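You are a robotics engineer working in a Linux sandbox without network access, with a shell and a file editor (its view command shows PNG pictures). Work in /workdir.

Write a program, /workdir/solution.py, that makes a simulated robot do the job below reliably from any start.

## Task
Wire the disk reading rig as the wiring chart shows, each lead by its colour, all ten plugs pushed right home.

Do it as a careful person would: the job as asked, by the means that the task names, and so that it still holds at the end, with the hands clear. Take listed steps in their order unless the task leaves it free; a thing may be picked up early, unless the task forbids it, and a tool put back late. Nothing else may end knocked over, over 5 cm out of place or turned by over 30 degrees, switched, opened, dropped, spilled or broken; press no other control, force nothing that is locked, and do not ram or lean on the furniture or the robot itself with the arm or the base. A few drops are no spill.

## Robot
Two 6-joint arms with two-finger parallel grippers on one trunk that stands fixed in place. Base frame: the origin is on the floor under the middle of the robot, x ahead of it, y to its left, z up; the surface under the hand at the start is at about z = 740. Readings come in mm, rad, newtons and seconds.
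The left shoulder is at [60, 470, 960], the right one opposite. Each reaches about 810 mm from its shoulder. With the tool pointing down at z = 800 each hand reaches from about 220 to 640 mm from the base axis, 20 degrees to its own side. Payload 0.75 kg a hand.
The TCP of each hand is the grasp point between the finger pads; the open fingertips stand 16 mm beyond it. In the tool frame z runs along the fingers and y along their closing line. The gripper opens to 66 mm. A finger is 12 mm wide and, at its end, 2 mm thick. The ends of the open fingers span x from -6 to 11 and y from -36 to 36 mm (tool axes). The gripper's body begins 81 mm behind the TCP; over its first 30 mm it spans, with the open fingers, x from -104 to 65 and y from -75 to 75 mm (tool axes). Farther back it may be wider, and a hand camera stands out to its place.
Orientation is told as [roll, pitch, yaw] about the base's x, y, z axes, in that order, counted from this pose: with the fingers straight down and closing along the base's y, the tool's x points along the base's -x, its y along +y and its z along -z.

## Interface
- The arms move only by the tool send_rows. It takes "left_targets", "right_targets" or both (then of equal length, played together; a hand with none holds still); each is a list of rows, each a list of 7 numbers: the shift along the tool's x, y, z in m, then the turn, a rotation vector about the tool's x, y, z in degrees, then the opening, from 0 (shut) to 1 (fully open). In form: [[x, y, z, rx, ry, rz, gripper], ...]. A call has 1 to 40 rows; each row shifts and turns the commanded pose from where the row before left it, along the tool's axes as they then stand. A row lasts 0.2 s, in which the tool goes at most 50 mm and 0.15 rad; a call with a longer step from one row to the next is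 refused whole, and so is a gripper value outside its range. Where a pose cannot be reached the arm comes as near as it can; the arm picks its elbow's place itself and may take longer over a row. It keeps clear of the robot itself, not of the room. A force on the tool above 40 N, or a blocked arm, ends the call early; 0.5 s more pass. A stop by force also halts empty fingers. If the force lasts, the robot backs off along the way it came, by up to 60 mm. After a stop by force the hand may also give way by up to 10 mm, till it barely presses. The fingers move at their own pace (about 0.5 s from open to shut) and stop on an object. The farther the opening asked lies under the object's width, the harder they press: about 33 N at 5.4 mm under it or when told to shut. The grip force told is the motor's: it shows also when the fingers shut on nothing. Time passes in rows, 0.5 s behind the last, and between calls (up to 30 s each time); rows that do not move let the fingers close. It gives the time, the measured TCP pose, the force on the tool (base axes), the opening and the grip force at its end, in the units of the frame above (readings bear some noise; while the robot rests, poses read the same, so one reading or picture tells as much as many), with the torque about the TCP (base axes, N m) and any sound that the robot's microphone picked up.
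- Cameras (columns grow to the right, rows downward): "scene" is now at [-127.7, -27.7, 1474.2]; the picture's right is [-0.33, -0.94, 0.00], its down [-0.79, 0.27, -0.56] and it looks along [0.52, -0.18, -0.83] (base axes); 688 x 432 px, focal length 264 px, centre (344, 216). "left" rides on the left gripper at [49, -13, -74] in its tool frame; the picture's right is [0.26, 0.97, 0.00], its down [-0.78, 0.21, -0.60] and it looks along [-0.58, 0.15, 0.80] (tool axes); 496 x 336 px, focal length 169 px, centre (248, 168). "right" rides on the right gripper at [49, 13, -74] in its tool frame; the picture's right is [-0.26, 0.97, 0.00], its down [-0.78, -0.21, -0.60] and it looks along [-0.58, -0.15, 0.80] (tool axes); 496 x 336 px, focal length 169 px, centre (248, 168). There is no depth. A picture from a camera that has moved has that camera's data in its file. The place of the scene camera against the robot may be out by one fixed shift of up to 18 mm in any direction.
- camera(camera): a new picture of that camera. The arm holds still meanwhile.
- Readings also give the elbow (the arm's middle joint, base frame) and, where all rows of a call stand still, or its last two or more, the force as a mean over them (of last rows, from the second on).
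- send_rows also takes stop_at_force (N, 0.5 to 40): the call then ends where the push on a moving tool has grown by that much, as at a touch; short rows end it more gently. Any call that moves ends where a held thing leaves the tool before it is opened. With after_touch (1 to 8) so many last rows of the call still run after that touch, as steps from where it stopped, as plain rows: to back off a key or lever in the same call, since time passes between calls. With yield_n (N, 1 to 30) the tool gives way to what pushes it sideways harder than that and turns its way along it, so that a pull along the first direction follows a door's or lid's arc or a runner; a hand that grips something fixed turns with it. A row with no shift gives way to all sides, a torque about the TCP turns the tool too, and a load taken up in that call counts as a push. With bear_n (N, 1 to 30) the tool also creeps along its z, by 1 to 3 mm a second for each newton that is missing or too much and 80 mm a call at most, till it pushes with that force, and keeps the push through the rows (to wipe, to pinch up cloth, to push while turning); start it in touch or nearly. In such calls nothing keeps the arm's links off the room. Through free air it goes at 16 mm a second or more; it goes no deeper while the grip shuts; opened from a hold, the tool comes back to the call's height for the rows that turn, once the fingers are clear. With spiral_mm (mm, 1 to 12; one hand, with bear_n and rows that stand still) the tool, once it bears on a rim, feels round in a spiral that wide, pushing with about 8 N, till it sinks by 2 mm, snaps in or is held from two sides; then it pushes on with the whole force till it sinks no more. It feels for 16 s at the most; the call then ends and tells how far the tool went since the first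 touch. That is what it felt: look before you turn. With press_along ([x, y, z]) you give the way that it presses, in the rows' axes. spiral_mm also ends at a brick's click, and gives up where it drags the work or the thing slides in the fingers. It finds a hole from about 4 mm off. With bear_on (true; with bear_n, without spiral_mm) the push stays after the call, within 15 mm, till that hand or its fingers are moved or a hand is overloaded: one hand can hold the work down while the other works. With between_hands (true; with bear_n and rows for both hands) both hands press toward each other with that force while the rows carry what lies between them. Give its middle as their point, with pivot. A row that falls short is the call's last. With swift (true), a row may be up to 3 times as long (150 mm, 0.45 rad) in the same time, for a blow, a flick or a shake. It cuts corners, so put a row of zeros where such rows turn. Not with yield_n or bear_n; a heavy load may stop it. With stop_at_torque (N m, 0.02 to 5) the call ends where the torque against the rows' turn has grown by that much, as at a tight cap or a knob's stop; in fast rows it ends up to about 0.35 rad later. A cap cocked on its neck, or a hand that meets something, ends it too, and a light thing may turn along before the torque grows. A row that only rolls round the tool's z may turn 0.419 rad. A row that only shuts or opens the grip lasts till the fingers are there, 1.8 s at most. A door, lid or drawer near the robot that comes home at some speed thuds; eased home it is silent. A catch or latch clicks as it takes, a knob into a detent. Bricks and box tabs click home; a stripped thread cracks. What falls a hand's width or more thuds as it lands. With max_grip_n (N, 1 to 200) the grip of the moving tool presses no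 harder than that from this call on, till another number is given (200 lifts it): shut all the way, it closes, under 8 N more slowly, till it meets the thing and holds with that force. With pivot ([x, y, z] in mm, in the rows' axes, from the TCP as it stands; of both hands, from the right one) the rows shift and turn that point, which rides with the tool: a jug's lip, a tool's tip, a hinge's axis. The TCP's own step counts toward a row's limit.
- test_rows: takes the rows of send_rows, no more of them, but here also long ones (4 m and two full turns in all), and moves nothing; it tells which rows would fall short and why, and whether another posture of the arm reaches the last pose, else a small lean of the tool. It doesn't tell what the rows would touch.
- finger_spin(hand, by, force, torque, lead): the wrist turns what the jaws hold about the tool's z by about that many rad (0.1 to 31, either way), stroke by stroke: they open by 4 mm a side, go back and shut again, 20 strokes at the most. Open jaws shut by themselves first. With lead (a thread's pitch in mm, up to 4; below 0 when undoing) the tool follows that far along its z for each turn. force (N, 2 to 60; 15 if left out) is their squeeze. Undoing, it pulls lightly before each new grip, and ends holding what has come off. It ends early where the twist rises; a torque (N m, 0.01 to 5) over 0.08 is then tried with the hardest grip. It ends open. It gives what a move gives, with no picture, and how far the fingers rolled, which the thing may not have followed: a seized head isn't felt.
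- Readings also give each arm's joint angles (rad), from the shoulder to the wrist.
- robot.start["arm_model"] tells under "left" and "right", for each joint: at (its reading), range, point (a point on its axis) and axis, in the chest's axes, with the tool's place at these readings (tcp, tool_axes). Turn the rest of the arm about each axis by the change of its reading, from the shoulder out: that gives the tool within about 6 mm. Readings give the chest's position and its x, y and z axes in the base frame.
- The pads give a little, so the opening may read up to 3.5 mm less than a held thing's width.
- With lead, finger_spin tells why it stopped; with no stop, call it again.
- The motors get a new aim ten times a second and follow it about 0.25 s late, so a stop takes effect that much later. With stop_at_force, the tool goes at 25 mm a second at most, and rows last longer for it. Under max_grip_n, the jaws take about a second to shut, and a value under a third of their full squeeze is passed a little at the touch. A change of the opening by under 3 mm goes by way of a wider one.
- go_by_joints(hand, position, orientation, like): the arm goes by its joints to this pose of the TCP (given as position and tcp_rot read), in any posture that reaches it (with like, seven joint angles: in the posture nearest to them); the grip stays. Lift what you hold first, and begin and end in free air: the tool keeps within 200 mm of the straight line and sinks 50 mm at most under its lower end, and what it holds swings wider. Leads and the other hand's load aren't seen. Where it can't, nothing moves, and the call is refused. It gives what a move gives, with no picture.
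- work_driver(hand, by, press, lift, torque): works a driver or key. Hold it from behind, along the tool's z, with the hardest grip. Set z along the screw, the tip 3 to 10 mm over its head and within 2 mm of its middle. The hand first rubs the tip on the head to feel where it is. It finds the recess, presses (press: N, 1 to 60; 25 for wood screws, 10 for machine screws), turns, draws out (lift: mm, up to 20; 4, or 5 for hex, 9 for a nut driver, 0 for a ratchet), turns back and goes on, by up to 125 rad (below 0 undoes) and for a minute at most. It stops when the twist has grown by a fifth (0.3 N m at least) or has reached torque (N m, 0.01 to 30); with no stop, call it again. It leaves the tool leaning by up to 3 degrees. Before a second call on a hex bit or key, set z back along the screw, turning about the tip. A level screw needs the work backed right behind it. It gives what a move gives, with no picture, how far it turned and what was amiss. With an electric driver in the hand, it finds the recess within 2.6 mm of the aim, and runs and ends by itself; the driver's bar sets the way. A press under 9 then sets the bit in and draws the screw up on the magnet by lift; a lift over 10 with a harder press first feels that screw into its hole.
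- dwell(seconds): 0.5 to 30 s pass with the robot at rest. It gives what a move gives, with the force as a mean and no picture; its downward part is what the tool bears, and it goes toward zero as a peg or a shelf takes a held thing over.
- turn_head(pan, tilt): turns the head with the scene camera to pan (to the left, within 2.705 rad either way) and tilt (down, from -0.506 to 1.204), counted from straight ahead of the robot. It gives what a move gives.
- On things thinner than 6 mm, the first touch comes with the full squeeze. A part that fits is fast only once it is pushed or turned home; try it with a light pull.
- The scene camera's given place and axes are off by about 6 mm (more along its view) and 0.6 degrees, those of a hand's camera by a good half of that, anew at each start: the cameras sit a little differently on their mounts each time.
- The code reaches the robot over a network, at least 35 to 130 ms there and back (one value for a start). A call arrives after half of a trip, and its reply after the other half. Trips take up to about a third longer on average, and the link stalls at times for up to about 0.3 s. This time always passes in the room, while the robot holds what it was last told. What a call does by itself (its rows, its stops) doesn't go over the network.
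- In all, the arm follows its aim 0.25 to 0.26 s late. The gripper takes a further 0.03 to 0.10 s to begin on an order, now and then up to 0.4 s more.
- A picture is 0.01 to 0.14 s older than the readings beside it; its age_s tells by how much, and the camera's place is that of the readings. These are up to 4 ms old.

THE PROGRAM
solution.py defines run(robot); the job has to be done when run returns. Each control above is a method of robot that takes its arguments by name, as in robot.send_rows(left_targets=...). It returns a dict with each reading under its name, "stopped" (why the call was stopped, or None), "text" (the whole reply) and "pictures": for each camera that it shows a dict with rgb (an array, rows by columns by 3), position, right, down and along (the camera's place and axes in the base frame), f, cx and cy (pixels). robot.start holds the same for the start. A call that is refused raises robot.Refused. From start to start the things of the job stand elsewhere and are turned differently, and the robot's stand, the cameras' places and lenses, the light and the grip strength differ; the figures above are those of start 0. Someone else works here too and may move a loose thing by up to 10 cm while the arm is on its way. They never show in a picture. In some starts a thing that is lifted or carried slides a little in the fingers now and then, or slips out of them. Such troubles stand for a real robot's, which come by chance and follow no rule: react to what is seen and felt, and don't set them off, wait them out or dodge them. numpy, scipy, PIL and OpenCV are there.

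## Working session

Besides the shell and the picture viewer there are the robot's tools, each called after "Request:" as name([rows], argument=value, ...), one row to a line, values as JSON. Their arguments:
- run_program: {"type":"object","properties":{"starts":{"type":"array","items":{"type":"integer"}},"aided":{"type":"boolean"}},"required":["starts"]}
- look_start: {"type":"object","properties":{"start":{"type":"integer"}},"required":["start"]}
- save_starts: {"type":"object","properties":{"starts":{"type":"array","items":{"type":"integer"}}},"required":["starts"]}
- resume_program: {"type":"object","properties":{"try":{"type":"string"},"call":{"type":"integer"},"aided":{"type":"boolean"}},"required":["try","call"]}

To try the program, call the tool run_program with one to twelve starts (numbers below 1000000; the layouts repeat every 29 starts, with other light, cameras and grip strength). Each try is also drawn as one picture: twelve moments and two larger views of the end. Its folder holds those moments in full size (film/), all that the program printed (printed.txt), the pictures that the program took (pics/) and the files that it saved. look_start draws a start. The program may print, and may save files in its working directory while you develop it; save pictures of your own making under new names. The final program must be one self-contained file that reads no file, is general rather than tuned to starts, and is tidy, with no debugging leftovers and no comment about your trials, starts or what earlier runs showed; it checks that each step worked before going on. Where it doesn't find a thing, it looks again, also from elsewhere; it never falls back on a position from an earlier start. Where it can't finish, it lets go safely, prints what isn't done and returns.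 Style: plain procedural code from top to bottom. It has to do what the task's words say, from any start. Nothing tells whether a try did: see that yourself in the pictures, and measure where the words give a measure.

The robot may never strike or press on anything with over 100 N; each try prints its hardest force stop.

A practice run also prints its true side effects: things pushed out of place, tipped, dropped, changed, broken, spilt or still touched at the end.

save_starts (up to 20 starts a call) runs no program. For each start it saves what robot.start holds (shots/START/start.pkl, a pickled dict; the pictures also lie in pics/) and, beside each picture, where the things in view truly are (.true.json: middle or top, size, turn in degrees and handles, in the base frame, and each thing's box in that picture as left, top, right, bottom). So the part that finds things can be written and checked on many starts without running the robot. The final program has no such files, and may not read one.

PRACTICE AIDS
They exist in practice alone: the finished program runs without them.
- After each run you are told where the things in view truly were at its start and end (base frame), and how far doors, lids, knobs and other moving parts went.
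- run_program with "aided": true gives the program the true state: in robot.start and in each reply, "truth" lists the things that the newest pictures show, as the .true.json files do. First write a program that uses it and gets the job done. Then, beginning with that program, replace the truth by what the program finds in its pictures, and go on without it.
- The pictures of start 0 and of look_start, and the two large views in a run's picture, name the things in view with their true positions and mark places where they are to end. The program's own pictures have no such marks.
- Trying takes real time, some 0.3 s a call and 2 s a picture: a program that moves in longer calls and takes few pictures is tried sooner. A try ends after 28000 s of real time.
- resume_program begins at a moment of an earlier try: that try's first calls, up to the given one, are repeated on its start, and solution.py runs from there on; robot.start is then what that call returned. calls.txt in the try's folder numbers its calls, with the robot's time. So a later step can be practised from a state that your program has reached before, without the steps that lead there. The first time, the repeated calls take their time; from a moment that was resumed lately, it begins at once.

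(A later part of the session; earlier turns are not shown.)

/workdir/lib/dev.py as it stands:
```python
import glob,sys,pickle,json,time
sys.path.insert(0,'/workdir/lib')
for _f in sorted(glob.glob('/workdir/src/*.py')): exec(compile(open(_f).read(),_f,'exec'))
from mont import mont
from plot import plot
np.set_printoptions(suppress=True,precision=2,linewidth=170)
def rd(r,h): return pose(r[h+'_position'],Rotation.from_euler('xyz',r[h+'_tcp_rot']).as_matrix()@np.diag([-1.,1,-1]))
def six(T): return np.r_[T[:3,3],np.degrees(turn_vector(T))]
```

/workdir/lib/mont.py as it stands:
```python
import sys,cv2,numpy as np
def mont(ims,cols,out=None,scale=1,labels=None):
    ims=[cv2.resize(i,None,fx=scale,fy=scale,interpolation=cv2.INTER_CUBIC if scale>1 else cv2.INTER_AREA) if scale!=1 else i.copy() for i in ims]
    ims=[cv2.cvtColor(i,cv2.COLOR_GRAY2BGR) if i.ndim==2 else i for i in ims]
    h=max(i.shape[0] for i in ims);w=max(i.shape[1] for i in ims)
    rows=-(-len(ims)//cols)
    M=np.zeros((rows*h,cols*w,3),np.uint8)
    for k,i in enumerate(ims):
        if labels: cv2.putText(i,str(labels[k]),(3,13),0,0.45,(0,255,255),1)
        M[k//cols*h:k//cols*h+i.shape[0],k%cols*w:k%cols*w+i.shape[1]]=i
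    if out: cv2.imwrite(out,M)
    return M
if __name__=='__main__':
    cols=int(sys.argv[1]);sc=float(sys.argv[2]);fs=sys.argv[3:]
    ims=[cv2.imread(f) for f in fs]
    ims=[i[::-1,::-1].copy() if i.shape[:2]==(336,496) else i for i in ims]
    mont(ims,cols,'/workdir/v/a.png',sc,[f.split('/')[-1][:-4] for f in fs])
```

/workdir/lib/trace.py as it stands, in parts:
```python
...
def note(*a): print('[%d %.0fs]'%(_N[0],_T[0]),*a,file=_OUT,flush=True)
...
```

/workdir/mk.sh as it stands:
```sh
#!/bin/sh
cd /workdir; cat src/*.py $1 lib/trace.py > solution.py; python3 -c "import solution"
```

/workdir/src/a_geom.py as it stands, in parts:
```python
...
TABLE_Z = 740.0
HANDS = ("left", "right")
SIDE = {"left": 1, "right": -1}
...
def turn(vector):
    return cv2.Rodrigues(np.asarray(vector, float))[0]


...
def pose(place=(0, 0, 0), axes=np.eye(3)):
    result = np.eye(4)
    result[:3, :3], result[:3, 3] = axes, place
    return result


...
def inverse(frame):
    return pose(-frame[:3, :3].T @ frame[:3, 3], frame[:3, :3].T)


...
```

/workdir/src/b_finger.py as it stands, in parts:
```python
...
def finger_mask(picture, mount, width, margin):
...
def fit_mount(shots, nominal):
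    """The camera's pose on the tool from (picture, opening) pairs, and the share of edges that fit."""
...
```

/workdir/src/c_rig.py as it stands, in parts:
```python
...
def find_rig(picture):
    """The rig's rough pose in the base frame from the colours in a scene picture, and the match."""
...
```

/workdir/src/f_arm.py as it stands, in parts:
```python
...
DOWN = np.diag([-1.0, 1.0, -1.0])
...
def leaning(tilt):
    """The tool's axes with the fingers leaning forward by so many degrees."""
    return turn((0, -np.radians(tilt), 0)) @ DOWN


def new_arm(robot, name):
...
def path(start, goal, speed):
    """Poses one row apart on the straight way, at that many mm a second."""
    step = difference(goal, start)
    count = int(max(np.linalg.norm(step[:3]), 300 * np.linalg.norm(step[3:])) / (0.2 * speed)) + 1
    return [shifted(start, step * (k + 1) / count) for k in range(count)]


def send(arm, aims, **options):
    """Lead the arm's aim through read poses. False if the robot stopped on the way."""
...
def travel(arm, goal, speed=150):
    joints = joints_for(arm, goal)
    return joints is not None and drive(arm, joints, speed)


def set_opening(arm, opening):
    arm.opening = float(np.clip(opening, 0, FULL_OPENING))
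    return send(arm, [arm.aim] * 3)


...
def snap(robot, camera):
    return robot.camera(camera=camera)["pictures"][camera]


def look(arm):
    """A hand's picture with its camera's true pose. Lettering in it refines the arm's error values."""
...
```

```bash
cd /workdir && cat > t.py <<'E'
exec(open('lib/dev.py').read())
for r in ('004_start7','004_start4'):
    st,L=pickle.load(open('runs/%s/log.pkl'%r,'rb'))
    pics={n:p for k,n,h,p in L if k=='pic'}
    print(r,[(n,h,six(p['camera']@inverse(p['mount'])@pose(axes=DOWN)).round().astype(int).tolist(),round(p['width'])) for k,n,h,p in L if k=='look'])
    ims=[cv2.imdecode(np.frombuffer(pics[n]['png'],np.uint8),1)[::-1,::-1,::-1].copy() for k,n,h,p in L if k=='look']
    lab=[n for k,n,h,p in L if k=='look']
    idx=np.linspace(0,len(ims)-1,9).astype(int)
    if r.endswith('7'): mont([ims[i] for i in idx],3,'v/a.png',labels=[lab[i] for i in idx])
print(json.dumps(st['truth'])[:1500])
E
python3 t.py
```

```text
004_start7 [(17, 'left', [-95, 190, 150, -5, -35, 3], 66), (19, 'left', [-71, 249, 85, 0, -35, 0], 66), (21, 'left', [-60, 128, 76, 0, -39, 0], 66), (23, 'left', [-60, 198, 71, -1, -16, 0], 66), (25, 'left', [-113, 219, 126, 0, -4, -1], 66), (27, 'left', [-131, 96, 133, -1, -20, 0], 66), (29, 'left', [-49, 280, 86, 0, -25, 0], 66), (36, 'left', [-47, 280, 60, 0, -25, 0], 66), (43, 'left', [-42, 280, 60, 0, -25, 0], 66), (50, 'left', [-36, 279, 60, 1, -26, 0], 66), (52, 'left', [-52, 111, 77, 0, -35, 0], 66), (59, 'left', [-48, 110, 55, 0, -36, 0], 66), (66, 'left', [-45, 110, 54, -1, -35, 0], 66), (70, 'left', [-39, 110, 53, -1, -34, 0], 66), (73, 'right', [-87, -206, 149, 1, -35, -3], 66), (75, 'right', [-72, -250, 89, 0, -35, 0], 66), (77, 'right', [-62, -128, 76, 0, -40, 0], 66), (79, 'right', [-62, -199,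 70, 0, -14, 0], 66), (81, 'right', [-113, -221, 128, 0, -4, 0], 66), (83, 'right', [-129, -99, 132, 0, -20, 0], 66), (85, 'right', [-52, -282, 82, 0, -25, 0], 66), (92, 'right', [-48, -281, 60, 0, -25, 0], 66), (99, 'right', [-42, -283, 58, -1, -25, -1], 66), (101, 'right', [-37, -283, 59, 1, -25, 0], 66), (103, 'right', [-51, -112, 81, 0, -36, 0], 66), (107, 'right', [-49, -110, 55, 0, -35, 1], 66), (114, 'right', [-44, -110, 56, 0, -34, 0], 66), (121, 'right', [-38, -109, 56, 1, -35, 0], 66)]
004_start4 [(17, 'left', [-78, 178, 151, 1, -36, -1], 66), (19, 'left', [-70, 249, 92, 0, -35, 0], 66), (21, 'left', [-59, 130, 76, 0, -40, 1], 66), (23, 'left', [-63, 203, 67, 1, -14, 0], 66), (25, 'left', [-110, 222, 131, 0, -5, 0], 66), (27, 'left', [-129, 99, 132, 0, -20, 1], 66), (29, 'left', [-52, 280, 86, 0, -24, 0], 66), (33, 'left', [-47, 281, 60, -1, -25, 0], 66), (40, 'left', [-41, 281, 60, 0, -25, 0], 66), (44, 'left', [-36, 280, 60, 0, -25, 0], 66), (46, 'left', [-53, 110, 79, 0, -36, 0], 66), (53, 'left', [-50, 112, 54, 0, -34, 0], 66), (60, 'left', [-42, 109, 55, 0, -36, 0], 66), (67, 'left', [-39, 111, 53, -1, -35, 0], 66), (70, 'right', [-78, -230, 147, -1, -33, 0], 66), (72, 'right', [-66, -252, 91, 0, -36, 0], 66), (74, 'right', [-57, -131, 76, 0, -39, 0], 66), (76, 'right', [-59, -197, 75, 1, -15, 0], 66), (78, 'right', [-111, -218, 132, 1, -5, 0], 66), (80, 'right', [-130, -101, 130, -1, -21, 0], 66), (82, 'right', [-52, -280, 84, 0, -25, 0], 66), (86, 'right', [-47, -281, 59, 0, -25, 0], 66), (93, 'right', [-42, -282, 59, 0, -24, 0], 66), (99, 'right', [-36, -283, 59, 0, -25, 0], 66), (101, 'right', [-50, -111, 80, 0, -36, 0], 66), (108, 'right', [-48, -108, 55, 0, -35, 0], 66), (115, 'right', [-43, -110, 56, 1, -35, 0], 66), (118, 'right', [-39, -110, 55, 0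, -34, 0], 66)]
[{"name": "yellow network lead", "centre": [287.0, 131.0, 743.0], "corners": [[235.0, 108.0, 742.0], [357.0, 94.0, 746.0], [365.0, 146.0, 746.0], [244.0, 168.0, 742.0]], "top_z": 747.0}, {"name": "yellow network plug", "centre": [393.0, 142.0, 746.0], "size": [14.0, 13.0, 43.0], "yaw": -98.0, "tilt": 90, "foot_top_z": [740.0, 753.0]}, {"name": "yellow network plug", "centre": [386.0, 90.0, 746.0], "size": [14.0, 13.0, 43.0], "yaw": -98.0, "tilt": 90, "foot_top_z": [740.0, 753.0]}, {"name": "blue data lead", "centre": [352.0, -36.0, 743.0], "corners": [[295.0, -33.0, 742.0], [327.0, -85.0, 742.0], [431.0, -25.0, 745.0], [405.0, 21.0, 745.0]], "top_z": 745.0}, {"name": "blue data plug", "centre": [429.0, 34.0, 745.0], "size": [17.0, 10.0, 41.0], "yaw": -60.0, "tilt": 90, "foot_top_z": [740.0, 750.0]}, {"name": "blue data plug", "centre": [454.0, -11.0, 745.0], "size": [17.0, 10.0, 41.0], "yaw": -60.0, "tilt": 90, "foot_top_z": [740.0, 750.0]}, {"name": "grey video lead", "centre": [291.0, -135.0, 743.0], "corners": [[241.0, -113.0, 742.0], [255.0, -177.0, 742.0], [370.0, -144.0, 746.0], [358.0, -94.0, 746.0]], "top_z": 746.0}, {"name": "grey video plug", "centre": [385.0, -88.0, 746.0], "size": [21.0, 12.0, 41.0], "yaw": -77.0, "tilt": 90, "foot_top_z": [740.0, 752.0]}, {"name": "grey video plug", "centre": [397.0, -138.0, 746.0], "size": [21.0, 12.0, 41.0], "yaw": -77.0, "tilt": 90, "foot_top_z": [740.0, 752.0]}, {"name": "black power lead", "centre": [305.0, -268.0, 743.0], "
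```

View /workdir/v/a.png

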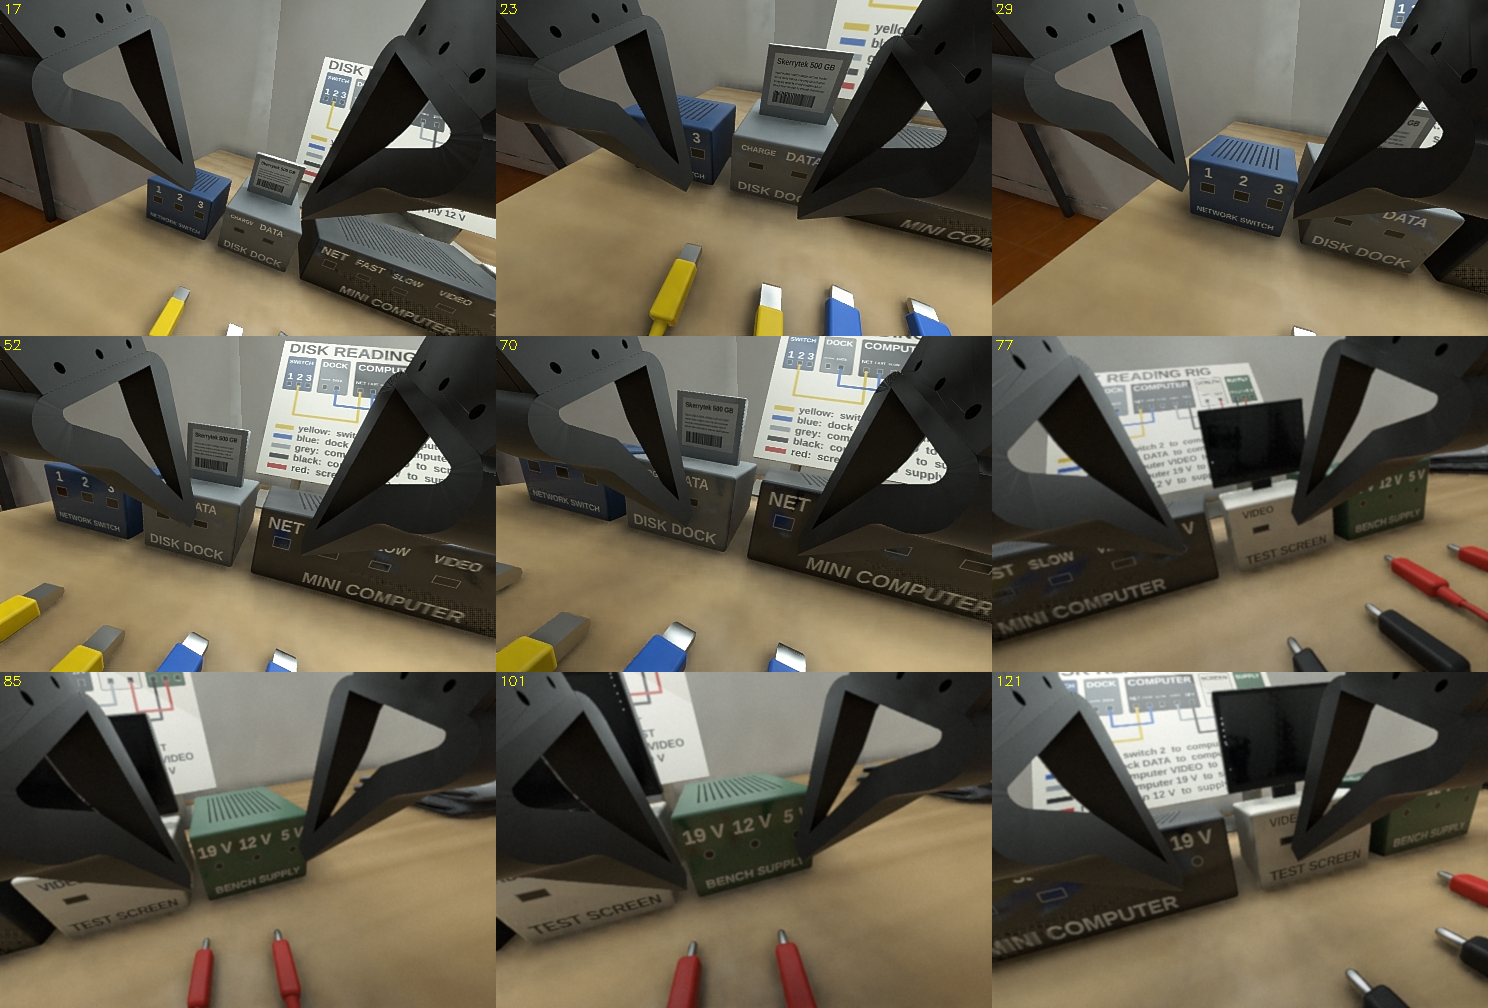

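View /workdir/start0/pics/000_scene.png

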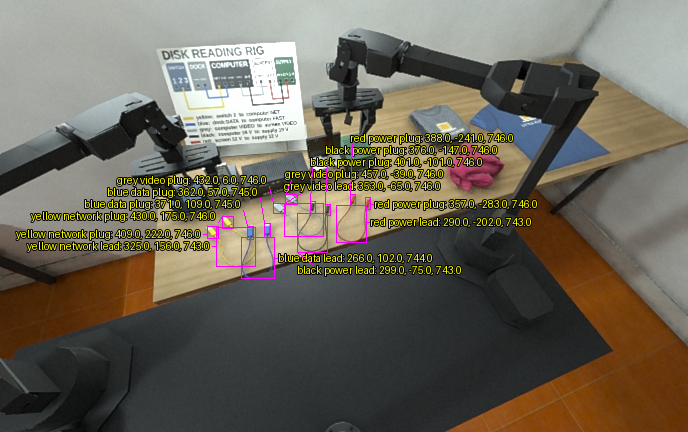

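```bash
cd /workdir && cat > src/g_setup.py <<'E'
# ---------------------------------------------------------------- getting ready

def park(arm, tilt=60):
    """Take the hand up and out to its own side."""
    goal = pose((400, 330 * SIDE[arm.name], TABLE_Z + 310), leaning(tilt))
    return send(arm, path(arm.aim, goal, 200) + [goal])


def calibrate_camera(arm):
    """Find how the hand's camera truly sits on the tool from the fingers in its pictures."""
    fits = []
    for tilt in (60, 80, 35):
        shots = []
        arm.opening = 50
        park(arm, tilt)
        for opening in (50, 12):
            set_opening(arm, opening)
            shots.append((snap(arm.robot, arm.name), arm.width))
        fits.append(fit_mount(shots, arm.mount))
        if fits[-1][1] > 0.7:
            break
    arm.mount, share = max(fits, key=lambda fit: fit[1])
    return share


E
cat > e.py <<'E'
def run(robot):
    arms={h:new_arm(robot,h) for h in HANDS}
    for a in arms.values(): note('share',calibrate_camera(a),six(a.mount))
    rig,sc=find_rig(snap(robot,'scene'));note('rig',six(rig),sc)
    plugs=[t for t in robot.truth if 'plug' in t['name']]
    for h,a in arms.items():
        a.rig=pose(rig[:3,3]);s=SIDE[h];a.opening=36
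        travel(a,pose((-100,200*s,150),leaning(35)),200);look(a)
        for y in (250,125,0):
            if travel(a,pose((-150,y*s,130),leaning(0)),200): look(a)
        for t in plugs[::2]:
            c=np.array(t['centre'])-rig[:3,3]
            if c[1]*s>-60:
                R=turn((0,0,np.radians(t['yaw']+90)))
                if travel(a,pose(c+R@[-20,0,48],R@leaning(30)),200): look(a)
                else: note('unreachable',t['name'])
        travel(a,pose((-150,200*s,170),leaning(30)),200);park(a)
E
./mk.sh e.py
```

```text
(no output)
```

Request:
run_program(starts=[1,2,5,8,14,16], aided=true)

```text
start 1: the program ran to its end; ended at 55 s after 43 calls; force stops 0; side effects: none; picture: runs/006_start1/film.png
truly, at the start (base frame, mm): yellow network lead middle [280.0, 178.0, 743.0]; yellow network plug middle [364.0, 244.0, 746.0], turned -66.0 degrees; yellow network plug middle [385.0, 196.0, 746.0], turned -66.0 degrees; blue data lead middle [347.0, 90.0, 743.0]; blue data plug middle [444.0, 130.0, 745.0], turned -82.0 degrees; blue data plug middle [451.0, 79.0, 745.0], turned -82.0 degrees; grey video lead middle [347.0, -59.0, 743.0]; grey video plug middle [434.0, -1.0, 746.0], turned -71.0 degrees; grey video plug middle [451.0, -50.0, 746.0], turned -71.0 degrees; black power lead middle [287.0, -171.0, 743.0]; black power plug middle [384.0, -132.0, 746.0], turned -79.0 degrees; black power plug middle [392.0, -183.0, 746.0], turned -84.0 degrees; red power lead middle [297.0, -274.0, 743.0]; red power plug middle [397.0, -249.0, 746.0], turned -87.0 degrees; red power plug middle [400.0, -301.0, 746.0], turned -93.0 degrees; wiring chart middle [753.0, 1.0, 906.0], turned -92.0 degrees
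truly, at the end (base frame, mm): yellow network lead middle [280.0, 178.0, 743.0]; yellow network plug middle [364.0, 244.0, 746.0], turned -66.0 degrees; yellow network plug middle [385.0, 196.0, 746.0], turned -66.0 degrees; blue data lead middle [347.0, 90.0, 743.0]; blue data plug middle [444.0, 130.0, 745.0], turned -82.0 degrees; blue data plug middle [451.0, 79.0, 745.0], turned -82.0 degrees; grey video lead middle [347.0, -59.0, 743.0]; grey video plug middle [434.0, -1.0, 746.0], turned -71.0 degrees; grey video plug middle [451.0, -50.0, 746.0], turned -71.0 degrees; black power lead middle [287.0, -171.0, 743.0]; black power plug middle [384.0, -132.0, 746.0], turned -79.0 degrees; black power plug middle [392.0, -183.0, 746.0], turned -84.0 degrees; red power lead middle [297.0, -274.0, 743.0]; red power plug middle [397.0, -249.0, 746.0], turned -87.0 degrees; red power plug middle [400.0, -301.0, 746.0], turned -93.0 degrees

start 2: the program ran to its end; ended at 56 s after 43 calls; force stops 0; side effects: none; picture: runs/006_start2/film.png
truly, at the start (base frame, mm): yellow network lead middle [366.0, 300.0, 743.0]; yellow network plug middle [471.0, 278.0, 746.0], turned -116.0 degrees; yellow network plug middle [448.0, 231.0, 746.0], turned -116.0 degrees; blue data lead middle [367.0, 81.0, 743.0]; blue data plug middle [469.0, 105.0, 745.0], turned -91.0 degrees; blue data plug middle [468.0, 53.0, 745.0], turned -91.0 degrees; grey video lead middle [357.0, -63.0, 744.0]; grey video plug middle [464.0, -29.0, 746.0], turned -87.0 degrees; grey video plug middle [453.0, -75.0, 746.0], turned -79.0 degrees; black power lead middle [352.0, -151.0, 745.0]; black power plug middle [449.0, -116.0, 746.0], turned -87.0 degrees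; black power plug middle [458.0, -172.0, 746.0], turned -86.0 degrees; red power lead middle [391.0, -304.0, 743.0]; red power plug middle [468.0, -231.0, 746.0], turned -61.0 degrees; red power plug middle [493.0, -277.0, 746.0], turned -61.0 degrees
truly, at the end (base frame, mm): yellow network lead middle [366.0, 300.0, 743.0]; yellow network plug middle [471.0, 278.0, 746.0], turned -116.0 degrees; yellow network plug middle [448.0, 231.0, 746.0], turned -116.0 degrees; blue data lead middle [367.0, 81.0, 743.0]; blue data plug middle [469.0, 105.0, 745.0], turned -91.0 degrees; blue data plug middle [468.0, 53.0, 745.0], turned -91.0 degrees; grey video lead middle [357.0, -63.0, 744.0]; grey video plug middle [464.0, -29.0, 746.0], turned -87.0 degrees; grey video plug middle [453.0, -75.0, 746.0], turned -79.0 degrees; black power lead middle [352.0, -151.0, 745.0]; black power plug middle [449.0, -116.0, 746.0], turned -87.0 degrees; black power plug middle [458.0, -172.0, 746.0], turned -86.0 degrees; red power lead middle [391.0, -304.0, 743.0]; red power plug middle [468.0, -231.0, 746.0], turned -61.0 degrees; red power plug middle [493.0, -277.0, 746.0], turned -61.0 degrees

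start 5: the program ran to its end; ended at 55 s after 43 calls; force stops 0; side effects: none; picture: runs/006_start5/film.png
truly, at the start (base frame, mm): yellow network lead middle [337.0, 210.0, 743.0]; yellow network plug middle [424.0, 273.0, 746.0], turned -68.0 degrees; yellow network plug middle [443.0, 225.0, 746.0], turned -67.0 degrees; blue data lead middle [287.0, 124.0, 744.0]; blue data plug middle [383.0, 162.0, 745.0], turned -81.0 degrees; blue data plug middle [393.0, 111.0, 745.0], turned -88.0 degrees; grey video lead middle [318.0, -23.0, 744.0]; grey video plug middle [397.0, 47.0, 746.0], turned -63.0 degrees; grey video plug middle [421.0, 1.0, 746.0], turned -62.0 degrees; black power lead middle [294.0, -88.0, 743.0]; black power plug middle [399.0, -78.0, 746.0], turned -99.0 degrees; black power plug middle [392.0, -130.0, 746.0], turned -99.0 degrees; red power lead middle [265.0, -184.0, 743.0]; red power plug middle [369.0, -167.0, 746.0], turned -95.0 degrees; red power plug middle [365.0, -218.0, 746.0], turned -95.0 degrees
truly, at the end (base frame, mm): yellow network lead middle [337.0, 210.0, 743.0]; yellow network plug middle [424.0, 273.0, 746.0], turned -68.0 degrees; yellow network plug middle [443.0, 225.0, 746.0], turned -67.0 degrees; blue data lead middle [287.0, 124.0, 744.0]; blue data plug middle [383.0, 162.0, 745.0], turned -81.0 degrees; blue data plug middle [393.0, 111.0, 745.0], turned -88.0 degrees; grey video lead middle [318.0, -23.0, 744.0]; grey video plug middle [397.0, 47.0, 746.0], turned -63.0 degrees; grey video plug middle [421.0, 1.0, 746.0], turned -62.0 degrees; black power lead middle [294.0, -88.0, 743.0]; black power plug middle [399.0, -78.0, 746.0], turned -99.0 degrees; black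 power plug middle [392.0, -130.0, 746.0], turned -99.0 degrees; red power lead middle [265.0, -184.0, 743.0]; red power plug middle [369.0, -167.0, 746.0], turned -95.0 degrees; red power plug middle [365.0, -218.0, 746.0], turned -95.0 degrees; pink t-shirt middle [377.0, -656.0, 768.0], its own corners (two of the hem, then the upper outer ends) [[314.0, -638.0, 742.0], [343.0, -725.0, 742.0], [373.0, -752.0, 741.0], [333.0, -574.0, 741.0]], the middle of its top edge [477.0, -677.0, 742.0], 20% lying open

start 8: the program ran to its end; ended at 58 s after 43 calls; force stops 0; side effects: none; picture: runs/006_start8/film.png
truly, at the start (base frame, mm): yellow network lead middle [296.0, 224.0, 743.0]; yellow network plug middle [391.0, 275.0, 746.0], turned -76.0 degrees; yellow network plug middle [403.0, 224.0, 746.0], turned -76.0 degrees; blue data lead middle [333.0, 111.0, 743.0]; blue data plug middle [437.0, 131.0, 745.0], turned -94.0 degrees; blue data plug middle [434.0, 79.0, 745.0], turned -93.0 degrees; grey video lead middle [292.0, -58.0, 743.0]; grey video plug middle [381.0, -3.0, 746.0], turned -73.0 degrees; grey video plug middle [397.0, -52.0, 746.0], turned -73.0 degrees; black power lead middle [289.0, -153.0, 743.0]; black power plug middle [378.0, -96.0, 746.0], turned -72.0 degrees; black power plug middle [394.0, -146.0, 746.0], turned -72.0 degrees; red power lead middle [265.0, -299.0, 743.0]; red power plug middle [344.0, -229.0, 746.0], turned -63.0 degrees; red power plug middle [368.0, -275.0, 746.0], turned -63.0 degrees; wiring chart middle [756.0, 53.0, 906.0], turned -86.0 degrees
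truly, at the end (base frame, mm): yellow network lead middle [296.0, 224.0, 743.0]; yellow network plug middle [391.0, 275.0, 746.0], turned -76.0 degrees; yellow network plug middle [403.0, 224.0, 746.0], turned -76.0 degrees; blue data lead middle [333.0, 111.0, 743.0]; blue data plug middle [437.0, 131.0, 745.0], turned -94.0 degrees; blue data plug middle [434.0, 79.0, 745.0], turned -93.0 degrees; grey video lead middle [292.0, -58.0, 743.0]; grey video plug middle [381.0, -3.0, 746.0], turned -73.0 degrees; grey video plug middle [397.0, -52.0, 746.0], turned -73.0 degrees; black power lead middle [289.0, -153.0, 743.0]; black power plug middle [378.0, -96.0, 746.0], turned -72.0 degrees; black power plug middle [394.0, -146.0, 746.0], turned -72.0 degrees; red power lead middle [265.0, -299.0, 743.0]; red power plug middle [344.0, -229.0, 746.0], turned -63.0 degrees; red power plug middle [368.0, -275.0, 746.0], turned -63.0 degrees

start 14: the program ran to its end; ended at 66 s after 47 calls; force stops 0; side effects: none; picture: runs/006_start14/film.png
truly, at the start (base frame, mm): yellow network lead middle [309.0, 260.0, 744.0]; yellow network plug middle [395.0, 323.0, 746.0], turned -66.0 degrees; yellow network plug middle [417.0, 274.0, 747.0], turned -69.0 degrees; blue data lead middle [388.0, 209.0, 743.0]; blue data plug middle [486.0, 246.0, 745.0], turned -84.0 degrees; blue data plug middle [492.0, 194.0, 745.0], turned -84.0 degrees; grey video lead middle [374.0, 53.0, 743.0]; grey video plug middle [450.0, 125.0, 746.0], turned -66.0 degrees; grey video plug middle [475.0, 78.0, 746.0], turned -58.0 degrees; black power lead middle [391.0, 42.0, 744.0]; black power plug middle [490.0, 9.0, 746.0], turned -124.0 degrees;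 black power plug middle [460.0, -41.0, 746.0], turned -127.0 degrees; red power lead middle [367.0, -176.0, 743.0]; red power plug middle [462.0, -130.0, 746.0], turned -78.0 degrees; red power plug middle [472.0, -180.0, 746.0], turned -78.0 degrees
truly, at the end (base frame, mm): yellow network lead middle [309.0, 260.0, 744.0]; yellow network plug middle [395.0, 323.0, 746.0], turned -66.0 degrees; yellow network plug middle [417.0, 274.0, 747.0], turned -69.0 degrees; blue data lead middle [388.0, 209.0, 743.0]; blue data plug middle [486.0, 246.0, 745.0], turned -84.0 degrees; blue data plug middle [492.0, 194.0, 745.0], turned -84.0 degrees; grey video lead middle [374.0, 53.0, 743.0]; grey video plug middle [450.0, 125.0, 746.0], turned -66.0 degrees; grey video plug middle [475.0, 78.0, 746.0], turned -58.0 degrees; black power lead middle [391.0, 42.0, 744.0]; black power plug middle [490.0, 9.0, 746.0], turned -124.0 degrees; black power plug middle [460.0, -41.0, 746.0], turned -127.0 degrees; red power lead middle [367.0, -176.0, 743.0]; red power plug middle [462.0, -130.0, 746.0], turned -78.0 degrees; red power plug middle [472.0, -180.0, 746.0], turned -78.0 degrees; pink t-shirt middle [427.0, -606.0, 768.0], its own corners (two of the hem, then the upper outer ends) [[364.0, -588.0, 742.0], [393.0, -675.0, 742.0], [423.0, -702.0, 741.0], [383.0, -524.0, 741.0]], the middle of its top edge [527.0, -627.0, 742.0], 20% lying open

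start 16: the program ran to its end; ended at 59 s after 43 calls; force stops 0; side effects: none; picture: runs/006_start16/film.png
truly, at the start (base frame, mm): yellow network lead middle [286.0, 185.0, 743.0]; yellow network plug middle [388.0, 150.0, 746.0], turned -123.0 degrees; yellow network plug middle [359.0, 106.0, 746.0], turned -123.0 degrees; blue data lead middle [297.0, 30.0, 743.0]; blue data plug middle [401.0, 44.0, 745.0], turned -96.0 degrees; blue data plug middle [395.0, -7.0, 745.0], turned -96.0 degrees; grey video lead middle [254.0, -58.0, 743.0]; grey video plug middle [359.0, -59.0, 746.0], turned -105.0 degrees; grey video plug middle [346.0, -109.0, 746.0], turned -105.0 degrees; black power lead middle [252.0, -186.0, 743.0]; black power plug middle [358.0, -186.0, 746.0], turned -104.0 degrees; black power plug middle [345.0, -236.0, 746.0], turned -104.0 degrees; red power lead middle [289.0, -373.0, 743.0]; red power plug middle [374.0, -311.0, 746.0], turned -69.0 degrees; red power plug middle [393.0, -360.0, 746.0], turned -69.0 degrees; wiring chart middle [700.0, 42.0, 906.0], turned -91.0 degrees
truly, at the end (base frame, mm): yellow network lead middle [286.0, 185.0, 743.0]; yellow network plug middle [388.0, 150.0, 746.0], turned -123.0 degrees; yellow network plug middle [359.0, 106.0, 746.0], turned -123.0 degrees; blue data lead middle [297.0, 30.0, 743.0]; blue data plug middle [401.0, 44.0, 745.0], turned -96.0 degrees; blue data plug middle [395.0, -7.0, 745.0], turned -96.0 degrees; grey video lead middle [254.0, -58.0, 743.0]; grey video plug middle [359.0, -59.0, 746.0], turned -105.0 degrees; grey video plug middle [346.0, -109.0, 746.0], turned -105.0 degrees; black power lead middle [252.0, -186.0,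 743.0]; black power plug middle [358.0, -186.0, 746.0], turned -104.0 degrees; black power plug middle [345.0, -236.0, 746.0], turned -104.0 degrees; red power lead middle [289.0, -373.0, 743.0]; red power plug middle [374.0, -311.0, 746.0], turned -69.0 degrees; red power plug middle [393.0, -360.0, 746.0], turned -69.0 degrees
```

```bash
cd /workdir; for r in runs/006*; do echo $r; grep -c True $r/trace.txt; grep -v 'True' $r/trace.txt | cut -c1-170; done
```

```text
runs/006_start1
14
[5 5s] share 0.9447004608294931 [ 47.82 -14.42 -73.3  -31.04 -24.03  72.37]
[10 14s] share 0.9128440366972477 [ 46.41  12.07 -75.62 -25.48 -33.26 100.7 ]
[11 14s] rig [503. -24. 740.   0.   0.   0.] 0.9158217783749425
[43 55s] real 107 cpu 15
runs/006_start14
11
[5 5s] share 0.7361111111111112 [ 43.04 -10.82 -75.82 -31.24 -24.01  72.46]
[20 30s] share 0.7156398104265402 [ 44.59  17.52 -73.46 -25.83 -33.61 100.82]
[21 30s] rig [549.8  84.  740.    0.    0.    0. ] 0.8799218767028016
[43 59s] unreachable grey video plug
[43 59s] unreachable black power plug
[47 66s] real 112 cpu 19
runs/006_start16
14
[5 5s] share 0.8564814814814815 [ 47.02 -13.5  -73.24 -31.24 -24.03  72.31]
[10 15s] share 0.9090909090909091 [ 47.44  14.69 -71.44 -25.61 -33.48 100.82]
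[11 15s] rig [445.4 -57.  740.    0.    0.    0. ] 0.8484619109255581
[43 59s] real 112 cpu 14
runs/006_start2
14
[5 5s] share 0.8695652173913043 [ 40.3  -13.81 -73.54 -31.2  -24.2   72.49]
[10 14s] share 0.9502262443438914 [ 45.96  13.03 -78.15 -25.88 -33.2  100.8 ]
[11 14s] rig [566. -21. 740.   0.   0.   0.] 0.8834975852394754
[20 30s]   REPLY None ["left hand out of reach, approached as far as the arm can: row 8 (row 8: the arm can't take that pose from this posture; short by 5.0 mm and 0.017 
[22 32s]   REPLY None ["left hand out of reach, approached as far as the arm can: row 1 (row 1: the arm can't take that pose from this posture; short by 32.0 mm and 0.07 
[43 56s] real 107 cpu 15
runs/006_start5
14
[5 5s] share 0.8365384615384616 [ 42.91 -13.22 -72.48 -31.17 -24.12  72.37]
[10 14s] share 0.8909090909090909 [ 48.55  12.42 -75.12 -25.63 -33.55 100.75]
[11 14s] rig [508.4  33.  740.    0.    0.    0. ] 0.8821494725096589
[43 55s] real 98 cpu 13
runs/006_start8
14
[5 5s] share 0.9056603773584906 [ 43.3  -11.71 -74.34 -30.96 -23.81  72.44]
[10 14s] share 0.9024390243902439 [ 43.18  13.1  -69.68 -25.73 -33.29 100.78]
[11 14s] rig [508.4 -24.  740.    0.    0.   -2. ] 0.8854068168684439
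[43 58s] real 108 cpu 14
```

```bash
cd /workdir; cat runs/006_start2/trace.txt | sed -n 7,14p | cut -c1-900; cat > t.py <<'E'
exec(open('lib/dev.py').read())
st,L=pickle.load(open('runs/006_start2/log.pkl','rb'))
print(st['arm_model']['left']['range'])
for k,n,h,p in L:
    if k=='send' and 14<n<28: print(n,h,p['joints'],p['aimed'])
E
python3 t.py
```

```text
[19 27s]   look left True tool [-151.77   -1.33  132.16    0.06   -0.1     0.32] jump [-0.39  0.22 -0.12  0.04 -0.09  0.32]
[20 30s]   REPLY None ["left hand out of reach, approached as far as the arm can: row 8 (row 8: the arm can't take that pose from this posture; short by 5.0 mm and 0.017 rad)"]
[21 30s]   look left True tool [-120.24  297.86   55.8    -7.98  -27.48  -25.1 ] jump [-2.34 -1.19 -1.54 -0.39  0.74 -0.41]
[22 32s]   REPLY None ["left hand out of reach, approached as far as the arm can: row 1 (row 1: the arm can't take that pose from this posture; short by 32.0 mm and 0.07 rad)"]
[23 32s]   look left True tool [-119.96  295.83   56.94   -8.3   -27.96  -24.15] jump [ 0.09 -0.14  0.11  0.02 -0.02  0.03]
[25 34s]   look left True tool [-171.53  180.96   72.14   -6.26  -30.72  -20.2 ] jump [ 1.33  0.32  0.51  0.19 -0.35  0.13]
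[29 40s]   look right True tool [ -89.49 -195.3   150.85    3.46  -35.23   -1.99] jump [ 9.31  1.   -0.25  3.41 -0.23 -0.91]
[31 43s]   look right True tool [-143.78 -252.    132.19   -0.18   -0.98   -0.38] jump [ 5.04 -2.15  2.49 -0.51 -1.04 -0.2 ]
[[-3.05433, 3.05433], [-1.81514, 1.22173], [0.0, 0.0], [0.03491, 3.10669], [-3.05433, 3.05433], [-1.8326, 2.19911], [-3.05433, 3.05433]]
16 left [ 0.82  0.58  1.37 -0.01  1.17  0.87] [ 0.82  0.59  1.35 -0.01  1.18  0.87]
18 left [ 0.97  1.06  0.46 -0.01  1.6   1.01] [ 0.97  1.06  0.47 -0.    1.59  1.01]
20 left [ 0.46  0.33  2.24  0.25  0.06 -0.19] [ 0.44  0.31  2.26  0.76  0.03 -0.73]
22 left [ 0.47  0.33  2.24  0.25  0.04 -0.17] [ 0.93  0.64  1.66 -0.75  0.62  1.52]
24 left [ 0.89  0.36  2.13 -0.99  0.29  1.47] [ 1.09  1.01  0.91 -0.56  1.04  1.42]
26 left [ 0.2  -0.08  2.23  0.36  0.51 -0.43] [ 0.88  0.17  1.93 -0.6   0.74  1.31]
27 left [-0.36 -0.16  2.11  1.21  0.72 -1.54] [ 0.7  -0.4   2.34 -1.19  0.64  1.5 ]
```

```bash
cd /workdir; cat >> lib/dev.py <<'E'
def load(run):
    st,L=pickle.load(open('/workdir/runs/%s/log.pkl'%run,'rb'))
    P={}
    for k,n,h,p in L:
        if k=='pic': p=dict(p);p['rgb']=cv2.imdecode(np.frombuffer(p['png'],np.uint8),1);p['hand']=h;p['n']=n;P[n]=p
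        if k=='look': P[n].update(p);P[n]['fingers']=finger_mask(P[n],p['mount'],p['width'],2)
    return st,L,P
def up(im): return np.ascontiguousarray(im[::-1,::-1,::-1])
E
cat > t.py <<'E'
exec(open('lib/dev.py').read())
ims=[];lab=[]
for r,ns in (('1',(17,21,32)),('14',(27,31,40)),('16',(17,34,38)),('2',(19,33,39))):
    st,L,P=load('006_start'+r)
    ks=[n for n in P if 'camera' in P[n]]
    for n in ns:
        n=min(ks,key=lambda k:abs(k-n));ims.append(up(P[n]['rgb']));lab.append('%s/%d'%(r,n))
mont(ims,3,'v/a.png',labels=lab)
E
python3 t.py; ls runs/006_start1/film
```

```text
00_0s.png
01_5s.png
02_12s.png
03_19s.png
04_25s.png
05_32s.png
06_32s.png
07_38s.png
08_44s.png
09_50s.png
10_55s.png
11_55s.png
```

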